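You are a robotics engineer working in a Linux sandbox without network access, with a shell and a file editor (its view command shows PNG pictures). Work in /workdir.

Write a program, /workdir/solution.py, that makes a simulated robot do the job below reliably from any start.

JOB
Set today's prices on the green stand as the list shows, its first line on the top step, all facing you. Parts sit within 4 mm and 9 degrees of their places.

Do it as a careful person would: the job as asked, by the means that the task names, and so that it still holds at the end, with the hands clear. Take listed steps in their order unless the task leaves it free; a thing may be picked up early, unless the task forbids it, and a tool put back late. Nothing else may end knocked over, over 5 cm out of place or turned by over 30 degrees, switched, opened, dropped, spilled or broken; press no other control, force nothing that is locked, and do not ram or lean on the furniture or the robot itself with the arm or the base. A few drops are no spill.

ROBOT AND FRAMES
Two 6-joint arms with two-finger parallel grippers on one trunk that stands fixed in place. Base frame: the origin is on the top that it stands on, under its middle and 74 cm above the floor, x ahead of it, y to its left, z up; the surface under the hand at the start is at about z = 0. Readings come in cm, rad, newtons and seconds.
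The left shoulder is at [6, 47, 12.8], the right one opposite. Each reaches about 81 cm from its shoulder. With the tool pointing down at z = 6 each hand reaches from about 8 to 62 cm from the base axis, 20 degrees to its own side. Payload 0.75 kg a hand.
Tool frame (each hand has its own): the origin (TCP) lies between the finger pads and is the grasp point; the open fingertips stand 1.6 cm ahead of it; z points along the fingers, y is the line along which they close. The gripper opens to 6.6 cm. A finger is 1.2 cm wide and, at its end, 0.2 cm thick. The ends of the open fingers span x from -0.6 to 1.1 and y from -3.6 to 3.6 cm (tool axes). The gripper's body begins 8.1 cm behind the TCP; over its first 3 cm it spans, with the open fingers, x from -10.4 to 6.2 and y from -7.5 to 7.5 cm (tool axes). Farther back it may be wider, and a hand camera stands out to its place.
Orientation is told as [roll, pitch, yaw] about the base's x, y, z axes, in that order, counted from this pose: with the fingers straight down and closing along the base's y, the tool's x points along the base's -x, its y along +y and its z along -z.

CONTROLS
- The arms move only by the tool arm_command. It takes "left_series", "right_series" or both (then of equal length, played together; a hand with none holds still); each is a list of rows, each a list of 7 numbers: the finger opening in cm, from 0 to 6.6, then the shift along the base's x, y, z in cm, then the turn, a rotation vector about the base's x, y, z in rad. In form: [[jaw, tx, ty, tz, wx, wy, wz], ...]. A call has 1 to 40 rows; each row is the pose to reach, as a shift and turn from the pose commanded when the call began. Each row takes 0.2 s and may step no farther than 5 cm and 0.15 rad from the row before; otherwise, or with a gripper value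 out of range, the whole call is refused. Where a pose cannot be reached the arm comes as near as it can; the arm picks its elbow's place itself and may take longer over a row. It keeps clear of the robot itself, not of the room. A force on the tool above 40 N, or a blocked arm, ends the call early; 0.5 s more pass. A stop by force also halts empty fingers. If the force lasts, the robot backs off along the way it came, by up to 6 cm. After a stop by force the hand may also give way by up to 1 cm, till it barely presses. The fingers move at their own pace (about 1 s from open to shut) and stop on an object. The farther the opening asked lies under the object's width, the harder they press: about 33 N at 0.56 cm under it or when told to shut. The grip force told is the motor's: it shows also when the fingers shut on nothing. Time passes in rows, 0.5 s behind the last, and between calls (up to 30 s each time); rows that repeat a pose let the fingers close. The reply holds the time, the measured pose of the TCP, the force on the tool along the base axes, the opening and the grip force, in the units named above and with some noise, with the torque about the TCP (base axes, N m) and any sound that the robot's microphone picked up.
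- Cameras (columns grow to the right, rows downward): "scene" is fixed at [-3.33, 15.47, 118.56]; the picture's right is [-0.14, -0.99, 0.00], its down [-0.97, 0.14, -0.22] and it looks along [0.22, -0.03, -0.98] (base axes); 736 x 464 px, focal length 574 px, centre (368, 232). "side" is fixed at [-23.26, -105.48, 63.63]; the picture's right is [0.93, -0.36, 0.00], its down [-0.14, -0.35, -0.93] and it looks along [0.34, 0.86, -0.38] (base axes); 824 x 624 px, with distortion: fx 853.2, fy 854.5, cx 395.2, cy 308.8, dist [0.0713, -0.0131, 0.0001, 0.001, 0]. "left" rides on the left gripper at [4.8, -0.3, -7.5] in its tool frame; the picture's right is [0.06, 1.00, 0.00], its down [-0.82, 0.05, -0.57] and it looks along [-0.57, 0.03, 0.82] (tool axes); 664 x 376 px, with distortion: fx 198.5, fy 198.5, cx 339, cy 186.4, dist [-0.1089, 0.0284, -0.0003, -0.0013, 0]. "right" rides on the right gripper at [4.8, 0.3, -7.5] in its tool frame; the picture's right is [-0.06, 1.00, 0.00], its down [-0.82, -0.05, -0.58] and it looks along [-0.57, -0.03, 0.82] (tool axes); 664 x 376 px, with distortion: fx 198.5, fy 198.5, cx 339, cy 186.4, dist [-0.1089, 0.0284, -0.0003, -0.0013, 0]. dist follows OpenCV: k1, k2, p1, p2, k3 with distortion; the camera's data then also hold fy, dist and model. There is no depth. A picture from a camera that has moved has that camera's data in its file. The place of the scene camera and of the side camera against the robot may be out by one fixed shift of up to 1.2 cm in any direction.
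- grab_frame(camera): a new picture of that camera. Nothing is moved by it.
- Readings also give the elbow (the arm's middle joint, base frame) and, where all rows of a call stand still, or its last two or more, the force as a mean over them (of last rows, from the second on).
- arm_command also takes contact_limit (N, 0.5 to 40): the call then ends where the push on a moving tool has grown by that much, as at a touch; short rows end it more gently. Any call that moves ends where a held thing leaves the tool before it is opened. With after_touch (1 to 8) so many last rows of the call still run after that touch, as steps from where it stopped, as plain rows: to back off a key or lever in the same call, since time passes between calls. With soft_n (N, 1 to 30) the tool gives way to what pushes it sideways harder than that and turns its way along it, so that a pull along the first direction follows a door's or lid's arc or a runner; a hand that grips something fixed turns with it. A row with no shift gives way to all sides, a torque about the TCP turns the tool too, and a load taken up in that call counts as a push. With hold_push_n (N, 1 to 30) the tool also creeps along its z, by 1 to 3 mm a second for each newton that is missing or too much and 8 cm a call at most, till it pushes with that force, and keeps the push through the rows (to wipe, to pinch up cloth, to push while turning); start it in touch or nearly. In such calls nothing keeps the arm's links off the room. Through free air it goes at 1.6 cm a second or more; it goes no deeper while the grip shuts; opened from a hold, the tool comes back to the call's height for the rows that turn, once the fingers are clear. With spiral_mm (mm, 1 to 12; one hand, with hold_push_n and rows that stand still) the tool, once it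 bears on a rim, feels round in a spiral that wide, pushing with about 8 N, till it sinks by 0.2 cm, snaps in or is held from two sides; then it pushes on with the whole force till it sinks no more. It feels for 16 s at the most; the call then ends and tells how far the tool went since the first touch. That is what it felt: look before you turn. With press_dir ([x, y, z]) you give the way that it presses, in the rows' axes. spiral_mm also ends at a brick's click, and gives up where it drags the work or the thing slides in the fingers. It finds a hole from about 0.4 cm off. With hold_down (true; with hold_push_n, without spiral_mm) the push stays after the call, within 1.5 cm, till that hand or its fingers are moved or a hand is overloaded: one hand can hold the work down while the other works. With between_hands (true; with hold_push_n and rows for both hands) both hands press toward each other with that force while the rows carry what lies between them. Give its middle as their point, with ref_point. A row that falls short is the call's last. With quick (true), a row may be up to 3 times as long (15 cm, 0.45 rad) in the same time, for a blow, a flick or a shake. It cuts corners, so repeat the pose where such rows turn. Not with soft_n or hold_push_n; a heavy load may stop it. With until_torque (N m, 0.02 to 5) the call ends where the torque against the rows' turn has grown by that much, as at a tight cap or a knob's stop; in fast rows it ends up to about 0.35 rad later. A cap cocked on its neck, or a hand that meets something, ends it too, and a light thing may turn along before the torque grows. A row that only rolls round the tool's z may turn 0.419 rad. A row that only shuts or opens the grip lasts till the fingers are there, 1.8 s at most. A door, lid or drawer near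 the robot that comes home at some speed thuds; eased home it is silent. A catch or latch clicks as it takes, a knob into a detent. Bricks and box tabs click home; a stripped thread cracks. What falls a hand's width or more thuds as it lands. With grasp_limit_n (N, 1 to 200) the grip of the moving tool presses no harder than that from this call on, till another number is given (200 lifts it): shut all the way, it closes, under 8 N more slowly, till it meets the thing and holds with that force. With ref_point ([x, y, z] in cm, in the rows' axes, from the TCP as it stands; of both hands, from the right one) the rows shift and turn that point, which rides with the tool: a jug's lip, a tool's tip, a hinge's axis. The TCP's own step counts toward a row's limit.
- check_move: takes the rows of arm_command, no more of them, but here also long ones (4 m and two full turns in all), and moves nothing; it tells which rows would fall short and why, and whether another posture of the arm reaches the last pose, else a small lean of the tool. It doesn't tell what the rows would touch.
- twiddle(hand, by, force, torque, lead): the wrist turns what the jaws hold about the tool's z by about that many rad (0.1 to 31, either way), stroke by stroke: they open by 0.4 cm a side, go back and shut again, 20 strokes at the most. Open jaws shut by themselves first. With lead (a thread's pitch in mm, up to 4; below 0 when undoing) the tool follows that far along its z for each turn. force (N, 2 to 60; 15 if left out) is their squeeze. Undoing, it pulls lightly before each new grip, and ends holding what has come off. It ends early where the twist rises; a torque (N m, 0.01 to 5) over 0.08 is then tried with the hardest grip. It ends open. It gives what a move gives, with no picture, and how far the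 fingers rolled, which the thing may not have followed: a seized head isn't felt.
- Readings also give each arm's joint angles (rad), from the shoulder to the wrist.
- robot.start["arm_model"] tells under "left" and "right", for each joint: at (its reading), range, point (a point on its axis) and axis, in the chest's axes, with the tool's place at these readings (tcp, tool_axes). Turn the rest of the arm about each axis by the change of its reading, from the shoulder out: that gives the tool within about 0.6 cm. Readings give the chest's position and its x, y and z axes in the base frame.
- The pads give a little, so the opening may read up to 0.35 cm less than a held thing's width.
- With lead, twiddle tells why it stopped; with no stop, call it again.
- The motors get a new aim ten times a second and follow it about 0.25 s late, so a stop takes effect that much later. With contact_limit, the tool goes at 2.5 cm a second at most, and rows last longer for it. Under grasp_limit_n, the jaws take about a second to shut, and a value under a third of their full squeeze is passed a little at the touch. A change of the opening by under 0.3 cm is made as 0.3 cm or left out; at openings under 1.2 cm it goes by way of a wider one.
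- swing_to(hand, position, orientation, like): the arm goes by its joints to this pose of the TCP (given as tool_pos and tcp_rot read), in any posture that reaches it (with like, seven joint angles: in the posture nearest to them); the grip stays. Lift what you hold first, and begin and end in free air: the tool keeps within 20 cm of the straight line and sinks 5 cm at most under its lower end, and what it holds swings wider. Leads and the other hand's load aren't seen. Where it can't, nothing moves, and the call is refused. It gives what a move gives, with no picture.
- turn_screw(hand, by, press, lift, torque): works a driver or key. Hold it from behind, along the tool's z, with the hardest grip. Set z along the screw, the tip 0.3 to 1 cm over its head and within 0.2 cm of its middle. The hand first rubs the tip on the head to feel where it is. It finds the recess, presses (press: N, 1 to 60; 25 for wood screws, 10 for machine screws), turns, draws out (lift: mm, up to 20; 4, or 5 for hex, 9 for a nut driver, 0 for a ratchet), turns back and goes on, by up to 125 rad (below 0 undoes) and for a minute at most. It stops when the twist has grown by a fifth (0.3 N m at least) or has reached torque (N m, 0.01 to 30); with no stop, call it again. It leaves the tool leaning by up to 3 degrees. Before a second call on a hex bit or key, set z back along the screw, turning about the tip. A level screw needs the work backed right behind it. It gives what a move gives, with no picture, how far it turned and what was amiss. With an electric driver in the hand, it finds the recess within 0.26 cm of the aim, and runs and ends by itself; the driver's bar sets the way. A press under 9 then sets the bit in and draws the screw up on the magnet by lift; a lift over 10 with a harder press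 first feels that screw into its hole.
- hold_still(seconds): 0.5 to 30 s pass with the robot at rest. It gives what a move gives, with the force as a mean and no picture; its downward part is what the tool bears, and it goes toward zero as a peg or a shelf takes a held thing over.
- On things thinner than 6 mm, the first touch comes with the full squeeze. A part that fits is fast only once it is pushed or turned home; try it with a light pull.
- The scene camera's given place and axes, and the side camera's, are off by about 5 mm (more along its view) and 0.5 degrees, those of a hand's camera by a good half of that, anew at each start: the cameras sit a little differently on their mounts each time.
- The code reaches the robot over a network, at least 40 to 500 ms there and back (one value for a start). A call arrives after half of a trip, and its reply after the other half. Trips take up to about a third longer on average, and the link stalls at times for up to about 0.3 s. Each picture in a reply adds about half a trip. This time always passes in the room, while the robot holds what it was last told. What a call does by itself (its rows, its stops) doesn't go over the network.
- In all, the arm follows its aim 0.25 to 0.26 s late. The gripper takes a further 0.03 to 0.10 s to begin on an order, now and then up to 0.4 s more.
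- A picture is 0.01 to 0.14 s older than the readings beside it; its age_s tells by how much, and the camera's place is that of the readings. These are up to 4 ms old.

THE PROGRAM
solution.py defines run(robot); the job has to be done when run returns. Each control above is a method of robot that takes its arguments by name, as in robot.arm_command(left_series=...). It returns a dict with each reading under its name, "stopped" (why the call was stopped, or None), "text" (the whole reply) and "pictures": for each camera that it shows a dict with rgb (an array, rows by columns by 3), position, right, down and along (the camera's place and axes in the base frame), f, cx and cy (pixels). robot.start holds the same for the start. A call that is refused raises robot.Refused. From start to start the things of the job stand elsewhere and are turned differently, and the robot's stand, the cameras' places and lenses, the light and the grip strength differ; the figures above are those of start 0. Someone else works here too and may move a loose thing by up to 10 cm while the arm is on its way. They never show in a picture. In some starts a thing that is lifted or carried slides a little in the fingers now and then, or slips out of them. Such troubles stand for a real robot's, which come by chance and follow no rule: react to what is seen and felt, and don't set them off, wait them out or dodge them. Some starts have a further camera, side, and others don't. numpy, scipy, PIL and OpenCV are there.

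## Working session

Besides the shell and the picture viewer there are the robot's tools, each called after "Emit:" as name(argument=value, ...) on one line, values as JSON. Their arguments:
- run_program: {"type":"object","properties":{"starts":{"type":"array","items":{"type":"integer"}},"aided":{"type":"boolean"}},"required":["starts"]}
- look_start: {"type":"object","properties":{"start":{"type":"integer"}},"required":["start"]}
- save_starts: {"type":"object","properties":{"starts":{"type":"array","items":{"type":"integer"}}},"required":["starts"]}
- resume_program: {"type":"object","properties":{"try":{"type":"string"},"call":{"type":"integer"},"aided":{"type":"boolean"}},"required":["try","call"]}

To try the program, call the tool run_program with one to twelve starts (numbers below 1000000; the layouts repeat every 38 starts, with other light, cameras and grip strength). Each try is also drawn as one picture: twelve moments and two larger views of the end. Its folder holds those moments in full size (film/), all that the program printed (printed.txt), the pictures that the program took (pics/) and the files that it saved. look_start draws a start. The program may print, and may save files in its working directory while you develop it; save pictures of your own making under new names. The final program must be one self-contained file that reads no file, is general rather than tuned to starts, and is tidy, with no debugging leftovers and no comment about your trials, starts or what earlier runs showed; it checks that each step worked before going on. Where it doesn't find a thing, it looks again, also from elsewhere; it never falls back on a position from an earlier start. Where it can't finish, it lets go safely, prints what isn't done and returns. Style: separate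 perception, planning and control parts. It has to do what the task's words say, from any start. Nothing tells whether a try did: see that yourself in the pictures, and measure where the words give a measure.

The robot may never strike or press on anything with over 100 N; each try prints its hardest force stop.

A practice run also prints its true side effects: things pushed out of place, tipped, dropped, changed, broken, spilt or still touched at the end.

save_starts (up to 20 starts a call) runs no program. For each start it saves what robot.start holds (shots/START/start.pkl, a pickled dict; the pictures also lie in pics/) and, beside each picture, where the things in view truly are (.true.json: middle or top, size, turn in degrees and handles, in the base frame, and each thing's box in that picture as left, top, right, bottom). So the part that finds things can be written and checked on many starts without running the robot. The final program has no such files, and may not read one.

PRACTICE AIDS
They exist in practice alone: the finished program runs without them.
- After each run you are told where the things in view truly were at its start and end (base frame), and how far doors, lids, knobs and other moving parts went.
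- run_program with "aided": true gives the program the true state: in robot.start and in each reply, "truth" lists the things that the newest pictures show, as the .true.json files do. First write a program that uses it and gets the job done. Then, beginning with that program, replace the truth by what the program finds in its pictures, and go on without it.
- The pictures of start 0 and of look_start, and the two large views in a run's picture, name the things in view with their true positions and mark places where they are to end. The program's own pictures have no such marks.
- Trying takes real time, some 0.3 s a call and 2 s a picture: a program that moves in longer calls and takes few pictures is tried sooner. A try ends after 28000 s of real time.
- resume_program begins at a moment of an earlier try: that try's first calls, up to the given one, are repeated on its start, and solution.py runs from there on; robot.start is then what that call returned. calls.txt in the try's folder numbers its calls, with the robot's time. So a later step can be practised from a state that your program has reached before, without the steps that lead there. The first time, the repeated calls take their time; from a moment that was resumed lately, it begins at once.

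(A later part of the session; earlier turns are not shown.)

```bash
cd /workdir && cat src/c_fit.py src/d_find.py src/d_piece.py
```

```text
# =============================================================================
# Perception: cameras, and fitting a model's edges to a picture
# =============================================================================

def tint(colours):
    """Colours on a scale where a change of hue counts more than one of brightness."""
    logs = np.log(np.asarray(colours, np.float32) + 15)
    return logs - 0.65 / 3 * (logs[..., :1] + logs[..., 1:2] + logs[..., 2:])


class View:
    """A picture with its lens and the camera pose that the robot reports."""

    def __init__(self, picture):
        self.rgb = np.asarray(picture["rgb"], np.float32)
        self.height, self.width = self.rgb.shape[:2]
        self.focal = np.array([picture["f"], picture.get("fy", picture["f"])], float)
        self.centre = np.array([picture["cx"], picture["cy"]], float)
        self.dist = np.array(picture.get("dist", np.zeros(5)), float)
        axes = np.column_stack([picture["right"], picture["down"], picture["along"]])
        self.pose = pose(picture["position"], turn(turn_vector(axes)))
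        self.hidden = np.zeros((self.height, self.width), np.uint8)

    def straightened(self):
        """The same view through a lens without distortion."""
        lens = np.array([[self.focal[0], 0, self.centre[0]], [0, self.focal[1], self.centre[1]], [0, 0, 1]])
        view = copy.copy(self)
        view.rgb, view.dist = cv2.undistort(self.rgb, lens, self.dist), np.zeros(5)
        return view

    def project(self, points):
        """Pixels of points given in the camera's frame."""
        depth = np.maximum(points[..., 2], 0.3)
        x, y = points[..., 0] / depth, points[..., 1] / depth
        k1, k2, p1, p2, k3 = self.dist
        r2 = np.minimum(x * x + y * y, 4.0)
        gain = 1 + r2 * (k1 + r2 * (k2 + r2 * k3))
        u = x * gain + 2 * p1 * x * y + p2 * (r2 + 2 * x * x)
        v = y * gain + 2 * p2 * x * y + p1 * (r2 + 2 * y * y)
        return np.stack([u, v], -1) * self.focal + self.centre

    def rays(self, pixels):
        """Directions (z = 1) through pixels, in the camera's frame."""
        pixels = np.asarray(pixels, float)
        rays = np.ones(pixels.shape[:-1] + (3,))
        rays[..., :2] = (pixels - self.centre) / self.focal
        for _ in range(8):
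            rays[..., :2] += 0.9 * (pixels - self.project(rays)) / self.focal
        return rays

    def shows(self, pixels, margin=3):
        u, v = pixels[..., 0], pixels[..., 1]
        inside = (u > margin) & (u < self.width - 1 - margin) & (v > margin) & (v < self.height - 1 - margin)
        columns = np.clip(u, 0, self.width - 1).astype(int)
        rows = np.clip(v, 0, self.height - 1).astype(int)
        return inside & (self.hidden[rows, columns] == 0)

    def colours(self, pixels, image=None):
        """Colours at a two-dimensional array of pixels."""
        grid = np.clip(pixels, -1e4, 1e4).astype(np.float32)
        return cv2.remap(self.rgb if image is None else image, grid, None, cv2.INTER_LINEAR,
                         borderMode=cv2.BORDER_REPLICATE)

    def hide(self, points, margin):
        """Leave out what lies behind the convex body with these corners (camera frame)."""
        share = np.linspace(0, 1, 5)[:, None, None, None]
        dense = (points[None, :, None] * share + points[None, None, :] * (1 - share)).reshape(-1, 3)
        hull = cv2.convexHull(np.clip(self.project(dense), -3000, 3000).astype(np.int32))
        cv2.fillConvexPoly(self.hidden, hull, 1)
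        cv2.polylines(self.hidden, [hull], True, 1, 2 * margin + 1)


class Model:
    """Coloured boxes in one frame: (low corner, high corner, top colour, side colour, trust)."""

    def __init__(self, boxes, spacing=0.4):
        self.low, self.high, self.top, self.side, self.trust = (
            np.array(column, float) for column in zip(*boxes))
        shares, tangents, owners = [], [], []
        for index, size in enumerate(self.high - self.low):
            if self.trust[index] == 0:
                continue
            flat = size[2] < 0.1
            for axis, a, b in itertools.product(range(3), (0, 1), (0, 1)):
                if flat and (axis == 2 or b == 0):
                    continue
                count = max(2, int(round(size[axis] / spacing)))
                margin = min(0.18 / size[axis], 0.4)
                share = np.tile(np.insert([float(a), float(b)], axis, 0.0), (count, 1))
                share[:, axis] = np.linspace(margin, 1 - margin, count)
                shares.append(share)
                tangents.append(np.tile(np.eye(3)[axis], (count, 1)))
                owners.append(np.full(count, index))
        self.shares, self.tangents, self.owners = map(np.concatenate, (shares, tangents, owners))
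        self.points = self.low[self.owners] + self.shares * (self.high - self.low)[self.owners]

    def cast(self, origin, directions):
        """Distance to the first box on each ray (inf for none), its colour and its index."""
        scales = 1 / np.where(np.abs(directions) < 1e-9, 1e-9, directions).astype(np.float32)
        entry, leave = -np.inf, np.inf
        for scale, low, high in zip(scales.T, np.float32(self.low - origin).T, np.float32(self.high - origin).T):
            a, b = np.outer(scale, low), np.outer(scale, high)
            crossing = np.minimum(a, b)
            entry, leave = np.maximum(entry, crossing), np.minimum(leave, np.maximum(a, b))
        entry[(entry > leave) | (entry < 0)] = np.inf
        ray, box = np.arange(len(directions)), entry.argmin(1)
        on_top = crossing[ray, box] == entry[ray, box]
        return entry[ray, box], np.where(on_top[:, None], self.top[box], self.side[box]), box

    def edges(self, view, placed, backdrop=None):
        """Indices of the edge points in sight, and the step of colour expected across each."""
        points = transform(placed, self.points)
        chosen = np.flatnonzero((points[:, 2] > 1) & view.shows(view.project(points)))
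        eye = inverse(placed)[:3, 3]
        sight = self.points[chosen] - eye
        chosen = chosen[self.cast(eye, unit(sight))[0] > np.linalg.norm(sight, axis=1) - 0.06]
        pixels, normals = self.outline(view, placed, chosen)
        sides = []
        for offset in (-1.0, 1.0):
            rays = view.rays(pixels + offset * normals)
            distance, colour, _ = self.cast(eye, rays @ placed[:3, :3])
            behind = TABLE if backdrop is None else backdrop(pixels + 2.5 * offset * normals)
            sides.append(np.where(np.isinf(distance)[:, None], behind, colour))
        step = tint(sides[1]) - tint(sides[0])
        clear = np.linalg.norm(step, axis=1) > 0.24
        return chosen[clear], step[clear]

    def outline(self, view, placed, chosen):
        """Pixels of edge points and the edges' normals in the picture."""
        points = transform(placed, self.points[chosen])
        pixels = view.project(points)
        along = unit(view.project(points + 0.02 * self.tangents[chosen] @ placed[:3, :3].T) - pixels)
        return pixels, along[:, ::-1] * [-1, 1]


class Fit:
    """A model's pose in the camera's frame, with how well the picture bears it out."""

    def __init__(self, placed, chosen=(), matched=(), covariance=None):
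        self.placed = placed
        self.chosen, self.matched = np.asarray(chosen, int), np.asarray(matched, bool)
        self.count = int(self.matched.sum())
        self.share = self.count / max(len(self.chosen), 1)
        self.covariance = np.eye(6) if covariance is None else covariance


def find_edges(view, pixels, normals, steps, reach):
    """Offsets along each normal of the three best steps of the expected colour, with their weights."""
    offsets = np.arange(-reach - 1.5, reach + 1.6, 0.5)
    line = pixels[:, None] + offsets[None, :, None] * normals[:, None]
    along = (normals[:, ::-1] * [-1, 1])[:, None]
    profile = sum(view.colours(line + side * along) for side in (-0.8, 0.0, 0.8)) / 3
    slope = np.linalg.norm(profile[:, 4:] + profile[:, 3:-1] - profile[:, 1:-3] - profile[:, :-4], axis=2)
    tints = tint(profile)
    change = tints[:, 6:] - tints[:, :-6]
    strength = np.einsum("nsc,nc->ns", change, unit(steps))
    before, here, after = slope[:, :-2], slope[:, 1:-1], slope[:, 2:]
    peak = (here > before) & (here >= after) & (here > 10)
    strength = np.where(peak & (strength > np.maximum(0.55 * np.linalg.norm(change, axis=2), 0.06)), strength, 0)
    exact = offsets[3:-3] + 0.25 * (after - before) / np.maximum(2 * here - before - after, 1e-3)
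    best = np.argsort(-strength, axis=1)[:, :3]
    strength = np.take_along_axis(strength, best, 1)
    weight = np.minimum(strength / 0.25, 1) * strength / (strength[:, :1] + 1e-6)
    return np.where(weight > 0, np.take_along_axis(exact, best, 1), 0), weight


def swing_candidates(view, model, placed, span, keep):
    """The turns of the camera, up to span pixels, that lay most model edges on picture edges."""
    chosen, steps = model.edges(view, placed)
    if len(chosen) < 10:
        return [placed]
    stride = max(1, len(chosen) // 250)
    chosen, steps = chosen[::stride], unit(steps[::stride])
    smooth = tint(cv2.GaussianBlur(view.rgb, (0, 0), 1.3))
    grid = np.arange(-span, span + 1, 2.0)
    shifts = np.stack(np.meshgrid(grid, grid), -1).reshape(-1, 2)
    middle = unit(transform(placed, model.points[chosen]).mean(0))
    found = []
    for roll in np.arange(-2, 3) * min(0.035, span / 500):
        rolled = pose(axes=turn(roll * middle)) @ placed
        pixels, normals = model.outline(view, rolled, chosen)
        spots = pixels[:, None] + shifts
        change = (view.colours(spots + 1.5 * normals[:, None], smooth)
                  - view.colours(spots - 1.5 * normals[:, None], smooth))
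        score = np.clip(np.einsum("nsc,nc->ns", change, steps), -0.05, 0.25).mean(0)
        table = score.reshape(len(grid), -1).astype(np.float32)
        for index in np.flatnonzero(table >= cv2.dilate(table, np.ones((5, 5)))):
            found.append((score[index], shifts[index], rolled))
    found.sort(key=lambda item: -item[0])
    taken, poses = [], []
    for _, shift, rolled in found:
        if len(poses) < keep and all(np.linalg.norm(shift - other) > 5 for other in taken):
            taken.append(shift)
            aim = unit(view.rays(view.project(middle) + shift))
            poses.append(pose(axes=turn(np.cross(middle, aim))) @ rolled)
    return poses


def refine(view, model, placed, prior, pivot, spread, reaches=(7, 4, 2.5), backdrop=None):
    """Move a model's pose till its edges lie on the picture's.

    The pose may leave the prior by about spread: three shifts of the model point pivot and
    three turns, in the model's axes.
    """
    stiffness = np.diag(1 / np.asarray(spread, float) ** 2)
    about = pose(pivot)
    for reach in reaches:
        chosen, steps = model.edges(view, placed, backdrop)
        if len(chosen) < 6:
            return Fit(placed)
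        pixels, normals = model.outline(view, placed, chosen)
        offsets, weights = find_edges(view, pixels, normals, steps, reach)
        weights = weights * model.trust[model.owners[chosen], None]
        arms, index = model.points[chosen] - pivot, np.arange(len(chosen))
        for width in np.geomspace(0.7 * reach, max(0.2 * reach, 0.6), 5):
            points = transform(placed, model.points[chosen])
            now = view.project(points)
            gaps = offsets - np.sum((now - pixels) * normals, 1)[:, None]
            pulls = weights / (1 + (gaps / width) ** 2) ** 2
            best = pulls.argmax(1)
            gap, pull = gaps[index, best], pulls[index, best]
            slopes = np.stack([np.sum((view.project(points + 0.01 * axis) - now) * normals, 1) / 0.01
                               for axis in placed[:3, :3].T], 1)
            jacobian = np.hstack([slopes, np.cross(arms, slopes)])
            weighted = jacobian.T * pull / max(width, 0.8) ** 2
            away = difference(inverse(prior @ about) @ placed @ about, np.eye(4))
            covariance = np.linalg.inv(weighted @ jacobian + stiffness)
            step = covariance @ (weighted @ gap - stiffness @ away)
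            placed = placed @ about @ pose(step[:3], turn(step[3:])) @ inverse(about)
    fit = Fit(placed, chosen, (np.abs(gap) < 0.9) & (pull > 0), covariance)
    fit.obs = (pixels + offsets[index, best][:, None] * normals, normals, pull, gap)  # DEV
    return fit


def fit_model(view, model, prior, pivot, spread, span):
    """The best fit of a model that lies up to span pixels from where it is expected."""
    starts = [prior] + swing_candidates(view, model, prior, span, keep=3)
    fits = [refine(view, model, start, prior, pivot, spread) for start in starts]
    return max(fits, key=lambda fit: fit.count * fit.share)


# =============================================================================
# Perception: the fingers and the fixtures
# =============================================================================

FINGER_OUTLINE = (((1.313, 1.243, -1.0), (0.776, 0.18, 1.6), 14),
                  ((0.776, -0.015, 1.6), (-0.19, -0.015, 1.6), 6),
                  ((-0.19, -0.015, 1.6), (-1.825, 0.424, -3.0), 14))
FINGER_HULLS = (((0.78, 0, 1.6), (-0.2, 0, 1.6), (0.78, 0.2, 1.6), (1.8, 2.2, -3.2), (1.6, 0.35, -3.2),
                 (-1.8, 0.42, -3), (-2, 0.5, -7), (1.5, 0.5, -7), (-1.5, 2.6, -7)),
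                ((2.6, 1.2, -3.6), (2.6, 2.9, -3.6), (2.6, 2.9, -5), (2, 5, -7), (2, 0.6, -7), (0, 4, -4)))


def finger_points(points, opening, sign):
    return (np.array(points, float) + [0, opening / 2, 0]) * [1, sign, 1]


class FingerOutline(Model):
    """The dark fingertips as the hand's own camera sees them, in the tool frame."""

    def __init__(self, opening):
        points, tangents = [], []
        for sign, (first, last, count) in itertools.product((-1, 1), FINGER_OUTLINE):
            first, last = finger_points([first, last], opening, sign)
            points.extend(first + np.linspace(0.12, 0.88, count)[:, None] * (last - first))
            tangents.extend([sign * unit(last - first)] * count)
        self.points, self.tangents = np.array(points), np.array(tangents)
        self.owners, self.trust = np.zeros(len(points), int), np.ones(1)

    def edges(self, view, placed, backdrop=None):
        return np.arange(len(self.points)), np.ones((len(self.points), 3))


def chroma(colours):
    """Two numbers for a colour that do not change with its brightness."""
    logs = np.log(np.asarray(colours, np.float32) + 8)
    return np.stack([logs[..., 0] - logs[..., 1], logs[..., 2] - logs[..., 1]], -1)


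def find_fixture(view, fixture):
    """Search the table for a fixture by its colour, then by its edges: (pose, share of edges found)."""
    seen_from = inverse(view.pose)
    xs, ys = np.arange(8.0, 48.0), np.arange(-52.0, 53.0)
    places = np.stack(np.meshgrid(xs, ys, [0.0], indexing="ij"), -1).reshape(-1, 3)
    table = view.project(transform(seen_from, places))
    table = table[view.shows(table)]
    if len(table) < 100:
        return None, 0.0
    cast = np.median(chroma(view.colours(table[None])[0]), 0) - chroma(TABLE)
    wanted = chroma(fixture.colour)
    tolerance = 0.6 * np.linalg.norm(wanted - chroma(TABLE))
    distance = np.linalg.norm(chroma(cv2.GaussianBlur(view.rgb, (0, 0), 1)) - cast - wanted, axis=2)
    likeness = np.exp(-(distance / tolerance) ** 4).astype(np.float32)

    inner = np.array([(x, y, high[2]) for low, high, *_ in fixture.steps
                      for x in np.linspace(low[0] + 0.7, high[0] - 0.7, 3)
                      for y in np.linspace(low[1] + 0.7, high[1] - 0.7, 7)])
    half = inner.max(0) + [2.2, 2.2, 0]
    rim = np.array([(a * half[0], b * half[1], (a + 1) / 2 * half[2])
                    for a in np.linspace(-1, 1, 7) for b in np.linspace(-1, 1, 7) if max(abs(a), abs(b)) == 1])
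    candidates = []
    for yaw in np.radians(np.arange(-30, 31, 6)):
        axes = turn([0, 0, yaw])
        pixels = view.project(transform(seen_from, places[:, None] + np.vstack([inner, rim]) @ axes.T))
        values = view.colours(pixels, likeness) * view.shows(pixels)
        score = values[:, :len(inner)].mean(1) - 0.7 * values[:, len(inner):].mean(1)
        grid = score.reshape(len(xs), len(ys))
        for index in np.flatnonzero((grid >= cv2.dilate(grid, np.ones((5, 5)))) & (grid > 0.12)):
            candidates.append((score[index], pose(places[index], axes)))
    candidates.sort(key=lambda item: -item[0])

    model, best, tried = fixture.model(), None, []
    for _, guess in candidates:
        if len(tried) < 8 and all(np.linalg.norm(guess[:3, 3] - other) > 2.5 for other in tried):
            tried.append(guess[:3, 3])
            fit = fit_model(view, model, seen_from @ guess, np.zeros(3), [3, 3, 0.7, 0.02, 0.02, 0.15], 16)
            if best is None or fit.count * fit.share > best.count * best.share:
                best = fit
    if best is None or best.count < 80:
        return None, 0.0
    found, eye = view.pose @ best.placed, view.pose[:3, 3]
    on_table = eye + (found[:3, 3] - eye) * eye[2] / (eye[2] - found[2, 3])
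    return pose(on_table, turn([0, 0, turn_vector(found[:3, :3])[2]])), best.share



# =============================================================================
# Perception: one piece, seen edge-on by the hand that is at it
# =============================================================================

def rim_breaks(view, placed, rim):
    """Where the colour changes along a line on a piece's rim: the points, and how strongly."""
    dense = np.vstack([np.linspace(first, last, 60, endpoint=False) for first, last in zip(rim, rim[1:])])
    lengths = np.r_[0, np.cumsum(np.linalg.norm(np.diff(view.project(transform(placed, dense)), axis=0), axis=1))]
    even = np.stack([np.interp(np.arange(0, lengths[-1] + 4, 0.5), lengths, column) for column in dense.T], 1)
    pixels = view.project(transform(placed, even[:, None] + np.outer(np.linspace(-0.12, 0.12, 5), [1, 0, 0])))
    profile = gaussian_filter1d(view.colours(pixels).mean(1), 1.2, axis=0)
    slope = np.linalg.norm(np.gradient(profile, axis=0), axis=1)
    peaks = np.flatnonzero((slope >= maximum_filter1d(slope, 9)) & view.shows(pixels[:, 2], 1))
    peaks = peaks[(peaks >= 8) & (peaks < len(slope) - 8)]
    sharp, broad = (tint(profile[peaks + reach]) - tint(profile[peaks - reach]) for reach in (4, 8))
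    strength = np.minimum(np.linalg.norm(sharp, axis=1), np.linalg.norm(2 * sharp - broad, axis=1))
    keep = np.sort(np.argsort(-strength)[:min(10, np.sum(strength > 0.035))])
    return even[peaks[keep]], strength[keep]


class Slide:
    """The odds, on a grid, of how far a piece has shifted (y, z) and turned in its own plane.

    The evidence is where the colour breaks along the piece's rim: at the foot and the top of the
    camera's end, whose y has the sign near, and at the top of the other end.
    """

    GRID = np.stack(np.meshgrid(np.arange(-15, 16) * 0.04, np.arange(-36, 13) * 0.05, np.arange(-14, 15) * 0.015,
                                indexing="ij"), -1)
    PIVOT = np.array([0, 0, 4.2])

    def __init__(self, piece, placed, near):
        self.first, self.near, self.step = placed, near, np.zeros(3)
        self.eye = inverse(placed)[:3, 3]
        end = near * piece.width / 2
        self.corners = np.array([[0, end, 0], [0, end, PIECE_HEIGHT], [0, -end, PIECE_HEIGHT]])
        arms = (self.corners - self.PIVOT) @ [0, 1, 1j]
        moved = arms * np.exp(1j * self.GRID[..., 2:]) + (self.GRID @ [1, 1j, 0])[..., None] + 1j * self.PIVOT[2]
        self.bearings = self.bearing(moved.real, moved.imag)
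        self.odds = np.exp(-0.5 * np.sum((self.GRID / [0.08, 0.05, 0.008]) ** 2, -1))

    def bearing(self, y, z):
        return self.near * np.arctan2(self.eye[1] - y, self.eye[2] - z)

    def placed(self):
        """The piece's likely pose in the camera's frame."""
        return self.first @ pose(self.PIVOT + [0, *self.step[:2]], turn([self.step[2], 0, 0])) @ pose(-self.PIVOT)

    def expect(self):
        """Allow for a slide since the last picture: now and then downward, seldom any other way."""
        sunk = gaussian_filter(np.pad(self.odds[:, 8:], ((0, 0), (0, 8), (0, 0))), (1.5, 5, 0.8), mode="constant")
        self.odds += 3e-2 * sunk + 2e-4 * gaussian_filter(self.odds, (7, 10, 7), mode="constant")

    def observe(self, view, foot_seen):
        """Weigh the odds by a picture. Gives the number of corners that it shows where they should be."""
        beyond, placed = np.array([0, 2.5 * self.near, 0]), self.placed()
        breaks, strength = rim_breaks(view, placed, [self.corners[0] + beyond, *self.corners, self.corners[2] - beyond])
        _, y, z = transform(inverse(self.first) @ placed, breaks).T
        scale = np.arange(-0.5, 1.6, 0.001)
        pixels = (scale[:, None] - self.bearing(y, z)) * view.focal[1]
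        support = np.log1p(np.exp(-0.5 * pixels ** 2) @ (150 * np.minimum(strength, 0.2)))
        passed = (pixels > 0) @ np.maximum(strength - 0.06, 0)
        in_sight = self.bearings[..., 0 if foot_seen else 1:]
        at_corners = np.interp(in_sight, scale, support)
        between = np.interp(in_sight[..., 1:] - 0.02, scale, passed) - np.interp(in_sight[..., :-1] + 0.02, scale, passed)
        self.odds *= np.exp(at_corners.sum(-1) - np.clip(10 * between, 0, 3).sum(-1))
        self.odds /= self.odds.sum()
        best = np.unravel_index(gaussian_filter(self.odds, 1.2, mode="constant").argmax(), self.odds.shape)
        weights = self.odds * np.all(np.abs(self.GRID - self.GRID[best]) < [0.15, 0.2, 0.05], axis=-1)
        self.step = np.tensordot(weights, self.GRID, 3) / weights.sum()
        return int(np.sum(np.tensordot(weights, at_corners, 3) > weights.sum()))
```

```bash
cd /workdir && cat src/e_read.py src/f_plan.py src/g_arm.py
```

```text
# =============================================================================
# Perception: reading the list, the tiles and the cards
# =============================================================================

FONT = """
..+###+.. ..+##+... ..+###+.. ..+###+.. ....+##+. .#######. ..+####.. +#######+ ..#####.. ..+###+..
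.+#####+. .+####... .###+###. .#######. ....###+. .#######. .+######. +#######+ .###+###. .###+##+.
.##+.+##. +#+###... .##+..##+ +##...##. ...+###+. .##...... .##+..#+. ......##. +##...##+ +##..+##.
+##...##+ ...+##... .++...##+ ......##+ ..+#++#+. .##...... .##...... .....##+. .##...##+ +##...##+
+##...##+ ...+##... .....+##. .....+##. ..##.+#+. +##+##+.. +##.+++.. ....+##.. .##+.+##. +##...##+
+##...##+ ...+##... .....##+. ...+###.. .+#+.+#+. +#######. +#######. ....##+.. ..#####.. +##+.+##+
+##...##+ ...+##... ....##+.. ...+###+. +#+..+#+. .++..+##+ +##+.+##+ ...+##... .###+###. .#######+
+##...##+ ...+##... ..+##+... ......##+ ##+..###. ......### +##...##+ ...##+... +##...##+ ..+++.##+
+##...##+ ...+##... ..##+.... .++...##+ ######### ......##+ +##...##+ ..+##.... +##...##+ ......##.
.##+.+##. ...+##... .###..... +##...##+ +++++###+ +##...##+ .##+..##+ ..+##.... +##...##+ .+#..+##.
.+#####+. .++###++. +###++++. .#######. .....+##. .#######. .+##+###. ..###.... .#######. .######+.
..+###+.. +#######+ +#######+ ..+####.. .....+#+. ..####+.. ..+###+.. ..##+.... ..+####.. ..####+..
"""
GLYPHS = [cv2.resize(np.pad(np.float32([[".+#".index(mark) for mark in row] for row in glyph]), 1), None, fx=2, fy=2)
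          for glyph in zip(*(line.split() for line in FONT.strip().splitlines()))]
GLYPH_GRID = np.stack(np.meshgrid(np.arange(-13.5, 14), np.arange(-16.5, 17)), -1) / 24
DIGIT_HEIGHT, DIGIT_MIDDLE, DIGIT_ADVANCE = 3.38, 3.8, 0.785
LEGIBLE, CLEAR_LEAD = 0.78, 0.04


def darkness(rgb, stroke):
    """How much darker than its ground each pixel is, for marks thinner than stroke pixels."""
    grey = rgb.mean(2) + 2
    return 1 - grey / cv2.blur(cv2.morphologyEx(grey, cv2.MORPH_CLOSE, np.ones((stroke, stroke))), (3, 3))


def read_digit(patch):
    """The digit in a patch sampled on GLYPH_GRID and how well it matches (0 when in doubt)."""
    scores = np.array([cv2.matchTemplate(patch, glyph, cv2.TM_CCOEFF_NORMED).max() for glyph in GLYPHS])
    second, best = np.argsort(scores)[-2:]
    sure = scores[best] > max(LEGIBLE, scores[second] + CLEAR_LEAD)
    return int(best), float(scores[best]) * sure


def hue(colour):
    return float(cv2.cvtColor(np.float32([[colour]]), cv2.COLOR_RGB2HSV)[0, 0, 0])


def hue_gap(first, second):
    return abs((hue(first) - hue(second) + 180) % 360 - 180)


class Line:
    """One line of the list: its three digits, its picture's colour and where it lies in the view."""

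    def __init__(self, digits, score, origin, axes):
        self.digits, self.score, self.origin, self.axes = digits, score, origin, axes
        self.colour = None


def price_shapes(marked):
    """Groups of three blobs that are spaced like the digits of 0.00 round a point."""
    count, labels, stats, centres = cv2.connectedComponentsWithStats(marked.astype(np.uint8), connectivity=4)
    areas, sizes = stats[:, 4], stats[:, 2:4].max(1)
    for point in np.flatnonzero((areas >= 2) & (areas < 150) & (sizes ** 2 <= 2.5 * areas)):
        apart = np.linalg.norm(centres - centres[point], axis=1)
        near = np.flatnonzero((areas > max(3 * areas[point], 20)) & (sizes < 90) & (apart < 2.5 * sizes))
        for trio in itertools.permutations(near[np.argsort(apart[near])[:6]], 3):
            first, second, third, dot = centres[[*trio, point]] @ [1, 1j]
            if (abs((second - first) / (third - first) - 0.6) < 0.13
                    and abs((dot - first) / (third - first) - (0.3 + 0.19j)) < 0.15):
                yield [np.argwhere(labels == label)[:, ::-1] for label in trio]


def read_price(view, ink, blobs):
    """The line whose price these blobs spell, or None."""
    centres = np.array([blob.mean(0) for blob in blobs])
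    for _ in range(3):
        along = unit(centres[2] - centres[0])
        frame = np.array([along, [-along[1], along[0]]])
        spans = np.array([[(blob @ frame.T).min(0), (blob @ frame.T).max(0)] for blob in blobs])
        centres = spans.mean(1) @ frame
    height = np.median(spans[:, 1, 1] - spans[:, 0, 1]) + 0.6
    right = (centres[2] - centres[0]) / (2.5 * DIGIT_ADVANCE)
    best = None
    for slant in np.linspace(-0.6, 0.6, 11):
        axes = np.array([right, height * (frame[1] + slant * frame[0])])
        digits, scores = zip(*(read_digit(view.colours(centre + GLYPH_GRID @ axes, ink)) for centre in centres))
        whole = view.shows(centres[:, None] + np.array([[-0.4, -0.55], [0.4, -0.55], [-0.4, 0.55], [0.4, 0.55]]) @ axes, 0)
        if whole.all() and min(scores) > 0 and (best is None or sum(scores) > best.score):
            best = Line(digits, sum(scores), centres[0], axes)
    return best


def read_icon(view, line):
    """The colour of the first picture to the left of a line's price, against white paper; or None."""
    grid = np.stack(np.meshgrid(np.arange(0, -13, -0.05), np.arange(-0.9, 0.91, 0.05)), -1)
    strip = view.colours(line.origin + grid @ line.axes) * view.shows(line.origin + grid @ line.axes, 0)[..., None]
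    paper = np.percentile(strip[:, :30].reshape(-1, 3), 80, axis=0)
    coloured = (np.linalg.norm(chroma(strip) - chroma(paper), axis=2) > 0.55).astype(np.uint8)
    disc = cv2.getStructuringElement(cv2.MORPH_ELLIPSE, (7, 7))
    count, labels, stats, centres = cv2.connectedComponentsWithStats(cv2.morphologyEx(coloured, cv2.MORPH_OPEN, disc))
    for label in 1 + np.argsort(centres[1:, 0]):
        blob = (labels == label).astype(np.uint8)
        if stats[label, 4] < 80 or abs(centres[label, 1] - len(strip) / 2) > 12:
            continue
        around = (cv2.dilate(blob, disc, iterations=2) > cv2.dilate(coloured, disc))
        if around.any() and np.mean(strip[around].mean(1) > 0.5 * paper.mean()) > 0.8:
            return np.median(strip[blob > 0], axis=0) * np.array(PAPER) / paper
        return None


def read_list(view):
    """The lines of the price list from first to last, or None unless the view shows them all."""
    view = view.straightened()
    ink = darkness(view.rgb, 15)
    found = [read_price(view, ink, blobs) for level in (0.3, 0.45, 0.6) for blobs in price_shapes(ink > level)]
    lines = []
    for line in sorted(filter(None, found), key=lambda line: -line.score):
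        if all(np.linalg.norm(line.origin - other.origin) > np.linalg.norm(other.axes[1]) for other in lines):
            line.colour = read_icon(view, line)
            lines.append(line)
    dev("list", lines=str([(l.digits, round(float(l.score) / 3, 2), None if l.colour is None else round(hue(l.colour))) for l in lines]))  # DEV
    lines = [line for line in lines if line.colour is not None]
    if len(lines) != STEPS:
        return None
    return sorted(lines, key=lambda line: line.origin @ lines[0].axes[1])


def read_tile(view, placed):
    """The digit on a tile at this pose in the camera's frame, and how well it matches."""
    across, down = np.moveaxis(GLYPH_GRID * DIGIT_HEIGHT, -1, 0)
    face = np.stack([np.full_like(across, -PIECE_THICKNESS / 2), -across, DIGIT_MIDDLE - down], -1)
    pixels = view.project(transform(placed, face))
    facing = -unit(inverse(placed)[:3, 3] - [0, 0, DIGIT_MIDDLE])[0]
    if facing < 0.17 or view.shows(pixels, 0).mean() < 0.93:
        return None, 0.0
    return read_digit(darkness(view.colours(pixels), 11))


def rim_colour(view, placed):
    """The colour where the top of a card at this pose in the camera's frame would be; None if out of sight."""
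    rim = np.linspace([0, -0.4 * CARD_WIDTH, PIECE_HEIGHT], [0, 0.4 * CARD_WIDTH, PIECE_HEIGHT], 20)
    pixels = view.project(transform(placed, rim))
    pixels = pixels[view.shows(pixels)]
    return np.median(view.colours(pixels[None])[0], axis=0) if len(pixels) >= 8 else None


def read_slot(view, slot):
    """Note what a view shows in a rack's slot. True once that is known."""
    placed, piece = inverse(view.pose) @ slot.seat(), slot.piece
    if slot.width == TILE_WIDTH:
        digit, legibility = read_tile(view, placed)
        if legibility > piece.legibility:
            piece.digit, piece.legibility = digit, legibility
        return piece.legibility > LEGIBLE + 0.08
    colour = rim_colour(view, placed)
    if colour is None:
        return False
    bare = np.linspace(chroma(WHITE), 1.3 * chroma(WOOD[0]), 10)
    dev("rim", colour=colour, apart=float(np.linalg.norm(chroma(colour) - bare, axis=1).min()))  # DEV
    slot.piece = Piece(CARD_WIDTH, colour) if np.linalg.norm(chroma(colour) - bare, axis=1).min() > 0.4 else None
    slot.trust = 1.0
    return True

# =============================================================================
# Planning
# =============================================================================

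DOWN = np.diag([-1.0, 1.0, -1.0])
OUTWARD = {"left": 1, "right": -1}
WIDE_OPEN, AJAR = 6.6, 2.4
COMFORTABLE_STRETCH = 56.5
CLEARANCE = 2.5
HUE_TOLERANCE = 30


def working_axes(side, lean=0.0):
    """Fingers down and closing along x, the camera on the arm's own side, leaning away from it."""
    outward = OUTWARD[side]
    return turn([-outward * lean, 0, 0]) @ turn([0, 0, -outward * np.pi / 2]) @ DOWN


def rest_pose(side):
    return pose([25, 52 * OUTWARD[side], 27], working_axes(side))


def grasp_pose(side, piece, lean):
    """The tool in the piece's frame: the fingertips pinch its faces, a card's nearer to the camera."""
    axes = working_axes(side, lean)
    pinch = np.array([0, OUTWARD[side] * 0.3 * (piece.width - TILE_WIDTH), PIECE_HEIGHT - 1.9 + 0.5 * lean])
    return pose(pinch - axes @ [0.3, 0, 1.2], axes)


def skyline(fixtures, first, last, margin):
    """Height of the highest thing near the straight way between two points."""
    way = np.linspace(first[:3], last[:3], 40)
    top = 0.0
    for fixture in fixtures:
        model = fixture.model()
        local = transform(inverse(fixture.pose), way)[:, None, :2]
        near = np.all((local > model.low[:, :2] - margin) & (local < model.high[:, :2] + margin), axis=2).any(0)
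        top = max([top, *model.high[near, 2]])
    return top


def carrying_height(fixtures, piece, first, last):
    """How high a piece's foot has to be carried between two points."""
    return skyline(fixtures, first, last, np.array([2.5, piece.width / 2 + 2.5])) + CLEARANCE


def choose_lean(chain, side, piece, target):
    """The least lean of the hand with which the arm holds the piece well over its target."""
    over = raised(target.seat(), PIECE_HEIGHT + CLEARANCE)
    for lean in np.radians(np.arange(6 if piece.width == TILE_WIDTH else 12, 46, 3)):
        if chain.stretch(over @ grasp_pose(side, piece, lean)) < COMFORTABLE_STRETCH:
            break
    return lean


def mismatch(piece, target, lines):
    """How badly a piece fits what the list asks for in a slot of the stand; from 1 on it is wrong."""
    line = lines[STEPS - 1 - target.row]
    if piece.width != target.width:
        return np.inf
    if target.column == 0:
        return hue_gap(piece.colour, line.colour) / HUE_TOLERANCE
    return 0.0 if piece.digit == line.digits[target.column - 1] else np.inf


def plan_moves(lines, stand, racks, chains):
    """(side, source, target) for each empty slot of the stand that a piece in the racks fits.

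    The steps are filled from the bottom up, so the hand never works in front of taller pieces,
    and within a step the far reaches come first, while the leaning hand has room.
    """
    targets = [slot for slot in stand.slots if slot.piece is None]
    sources = [(side, slot) for side, rack in racks.items() for slot in rack.slots if slot.piece]
    costs = np.full((len(targets), len(sources)), 1e3)
    for (i, target), (j, (side, source)) in itertools.product(enumerate(targets), enumerate(sources)):
        wrong = mismatch(source.piece, target, lines)
        if wrong < 1:
            costs[i, j] = 20 * wrong + (chains[side].stretch(target.seat() @ pose(axes=DOWN)) / 50) ** 4
    moves = [(*sources[j], targets[i]) for i, j in zip(*linear_sum_assignment(costs)) if costs[i, j] < 1e3]
    return sorted(moves, key=lambda move: (move[2].row, -chains[move[0]].stretch(move[2].seat() @ pose(axes=DOWN))))

# =============================================================================
# Control: one arm, moved by its own readings
# =============================================================================

class Trouble(Exception):
    """A step did not work."""


class Chain:
    """The arm's kinematics."""

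    TURNING = [0, 1, 3, 4, 5, 6]

    def __init__(self, start, side):
        model = start["arm_model"][side]
        chest = np.array(start["chest position"], float)
        self.rest = np.array(model["at"])[self.TURNING]
        self.points = np.array(model["point"])[self.TURNING] + chest
        self.axes = unit(np.array(model["axis"])[self.TURNING])
        self.tool = pose(model["tcp"] + chest, turn(turn_vector(np.array(model["tool_axes"]).T)))
        self.shoulder = self.points[1]
        self.wrist = transform(inverse(self.tool), self.points[4])

    def forward(self, joints):
        """The tool's pose, and how it shifts and turns with each joint."""
        frame, points, axes = np.eye(4), [], []
        for point, axis, angle in zip(self.points, self.axes, joints - self.rest):
            points.append(transform(frame, point))
            axes.append(frame[:3, :3] @ axis)
            rotation = turn(axis * angle)
            frame = frame @ pose(point - rotation @ point, rotation)
        tool = frame @ self.tool
        return tool, np.hstack([np.cross(axes, tool[:3, 3] - points), axes]).T

    def solve(self, goal, joints):
        for _ in range(6):
            tool, jacobian = self.forward(joints)
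            step = np.linalg.solve(jacobian.T @ jacobian + 1e-3 * np.eye(6), jacobian.T @ difference(goal, tool))
            joints = joints + step / max(1, np.abs(step).max() / 0.4)
        return joints

    def stretch(self, tool):
        """Distance from the shoulder to the wrist with the tool at this pose."""
        return np.linalg.norm(transform(tool, self.wrist) - self.shoulder)


class Friction:
    """Tracks how far each joint's command must lead before the joint follows.

    lead is the command's place within the joint's dead band and play is half that band's width;
    a small Kalman filter per joint corrects both whenever a joint is seen to slide or to stick.
    """

    def __init__(self):
        self.play = np.array([4.0, 15.0, 7.0, 8.0, 5.0, 4.0]) * 1e-3
        self.lead = np.zeros(6)
        self.cover = np.zeros((6, 2, 2))
        self.travelled(np.zeros((1, 6)))

    def travelled(self, steps):
        """A long move was made, by these joint steps."""
        for step in steps:
            self.lead = np.clip(self.lead + step, -self.play, self.play)
        self.cover[:, 0, 1] = self.cover[:, 1, 0] = 0
        self.cover[:, 0, 0] = (0.35 * self.play) ** 2
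        self.cover[:, 1, 1] = np.minimum(self.cover[:, 1, 1] + (0.15 * self.play) ** 2, (0.25 * self.play) ** 2)

    def slack(self, wanted):
        """What to add to the command before each joint starts to turn the wanted way."""
        way = np.sign(wanted)
        doubt = np.sqrt(np.maximum(self.cover[:, 0, 0] + self.cover[:, 1, 1] - 2 * way * self.cover[:, 0, 1], 0))
        pressing = self.lead - np.clip(self.lead, -1.15 * self.play, 1.15 * self.play)
        return way * np.maximum(self.play - way * (self.lead - pressing) - 0.5 * doubt, 0) - pressing

    def nudged(self, ordered, wanted, moved):
        self.lead += ordered - moved
        for joint, way in enumerate(np.sign(wanted)):
            surplus = way * self.lead[joint] - self.play[joint]
            slid = way * moved[joint] > 5e-4
            if way == 0 or not (slid or surplus > 0):
                continue
            row = np.array([way, -1.0])
            cover = self.cover[joint] + np.diag([5e-4, 3e-4]) ** 2
            gain = cover @ row / (row @ cover @ row + 7e-4 ** 2)
            self.lead[joint] -= gain[0] * surplus
            self.play[joint] = np.clip(self.play[joint] - gain[1] * surplus, 1e-3, 0.04)
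            self.cover[joint] = cover - np.outer(gain, row @ cover)


class Arm:
    """Turns poses and small corrections into rows for the robot."""

    def __init__(self, robot, side):
        self.robot, self.side = robot, side
        self.chain = Chain(robot.start, side)
        self.friction = Friction()
        self.note(robot.start)
        self.jaw = min(self.opening, WIDE_OPEN)

    def note(self, reply):
        angles = reply[self.side + "_tcp_rot"]
        self.reading = pose(reply[self.side + "_tool_pos"], Rotation.from_euler("xyz", angles).as_matrix() @ DOWN)
        self.joints = np.array(reply[self.side + "_joint angles"])[Chain.TURNING]
        self.opening = reply[self.side + "_gripper_width"]
        self.force = np.array(reply[self.side + "_wrist_force"])
        self.stopped = reply["stopped"] or ("out of reach" if "out of reach" in reply["text"] else None)

    def commanded(self):
        return self.chain.forward(self.joints + self.friction.lead)[0]

    def play(self, origin, poses):
        rows = [[float(self.jaw)] + difference(goal, origin).tolist() for goal in poses]
        try:
            self.note(self.robot.arm_command(**{self.side + "_series": rows}))
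        except self.robot.Refused as refusal:
            raise Trouble(f"a move of the {self.side} arm was refused: {refusal}") from refusal

    def check(self):
        if self.stopped:
            raise Trouble(f"the {self.side} arm was stopped: {self.stopped}")

    def travel(self, waypoints, pace=3.0):
        """Go through the waypoints in straight lines that start and end gently."""
        here = origin = self.commanded()
        poses = []
        for goal in waypoints:
            step = difference(goal, here)
            count = int(np.ceil(1.5 * max(np.linalg.norm(step[:3]) / pace, np.linalg.norm(step[3:]) / 0.14, 1)))
            shares = np.arange(1, count + 1) / count
            poses += [displaced(here, step * share * share * (3 - 2 * share)) for share in shares]
            here = goal
        poses.append(here)
        for first in range(0, len(poses), 40):
            part = poses[first:first + 40]
            joints = [self.joints + self.friction.lead]
            for goal in part:
                joints.append(self.chain.solve(goal, joints[-1]))
            self.play(origin, part)
            self.friction.travelled(np.diff(joints, axis=0))
            self.check()
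            origin = part[-1]

    def nudge(self, step, point, tolerance, pace=0.6, free=True):
        """Shift and turn a point of the tool by a little, taking up each joint's slack first.

        Joints that would have to reverse are spared where the tolerance allows. Without free, the
        tool may meet something, so nothing is learnt from a joint that does not follow.
        """
        tool, jacobian = self.chain.forward(self.joints)
        jacobian[:3] += np.cross(jacobian[3:].T, tool[:3, :3] @ point).T
        scaled, aim = jacobian / tolerance[:, None], step / tolerance
        options = []
        for used in itertools.product((1.0, 0.0), repeat=6):
            columns = scaled * used
            wanted = np.linalg.solve(columns.T @ columns + 4 * np.eye(6), columns.T @ aim)
            scatter = (4e-4 * np.array(used) + 0.08 * np.abs(self.friction.slack(wanted))) * scaled
            options.append((np.sum((scaled @ wanted - aim) ** 2) + np.sum(scatter ** 2), wanted))
        wanted = min(options[:-1], key=lambda option: option[0])[1]
        slack = self.friction.slack(wanted)
        count = int(np.ceil(max(np.linalg.norm(step[:3]) / pace, np.abs(wanted).max() / 0.05)))
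        shares = np.minimum(np.arange(count + 3) / count, 1)
        before, command = self.joints, self.joints + self.friction.lead
        self.play(self.commanded(), [self.chain.forward(command + slack + share * wanted)[0] for share in shares])
        if self.stopped or free and np.abs(wanted).max() > 0.06:
            self.friction.travelled([slack + wanted])
        else:
            self.friction.nudged(slack + wanted, wanted * free, self.joints - before)
        dev("nudge", side=self.side, wanted=wanted, slack=slack, moved=self.joints - before, play=self.friction.play.copy(), q=before, free=free)  # DEV
        self.check()

    def grip(self, jaw, rows=3):
        self.jaw = jaw
        here = np.eye(4)
        self.play(here, [here] * rows)
```

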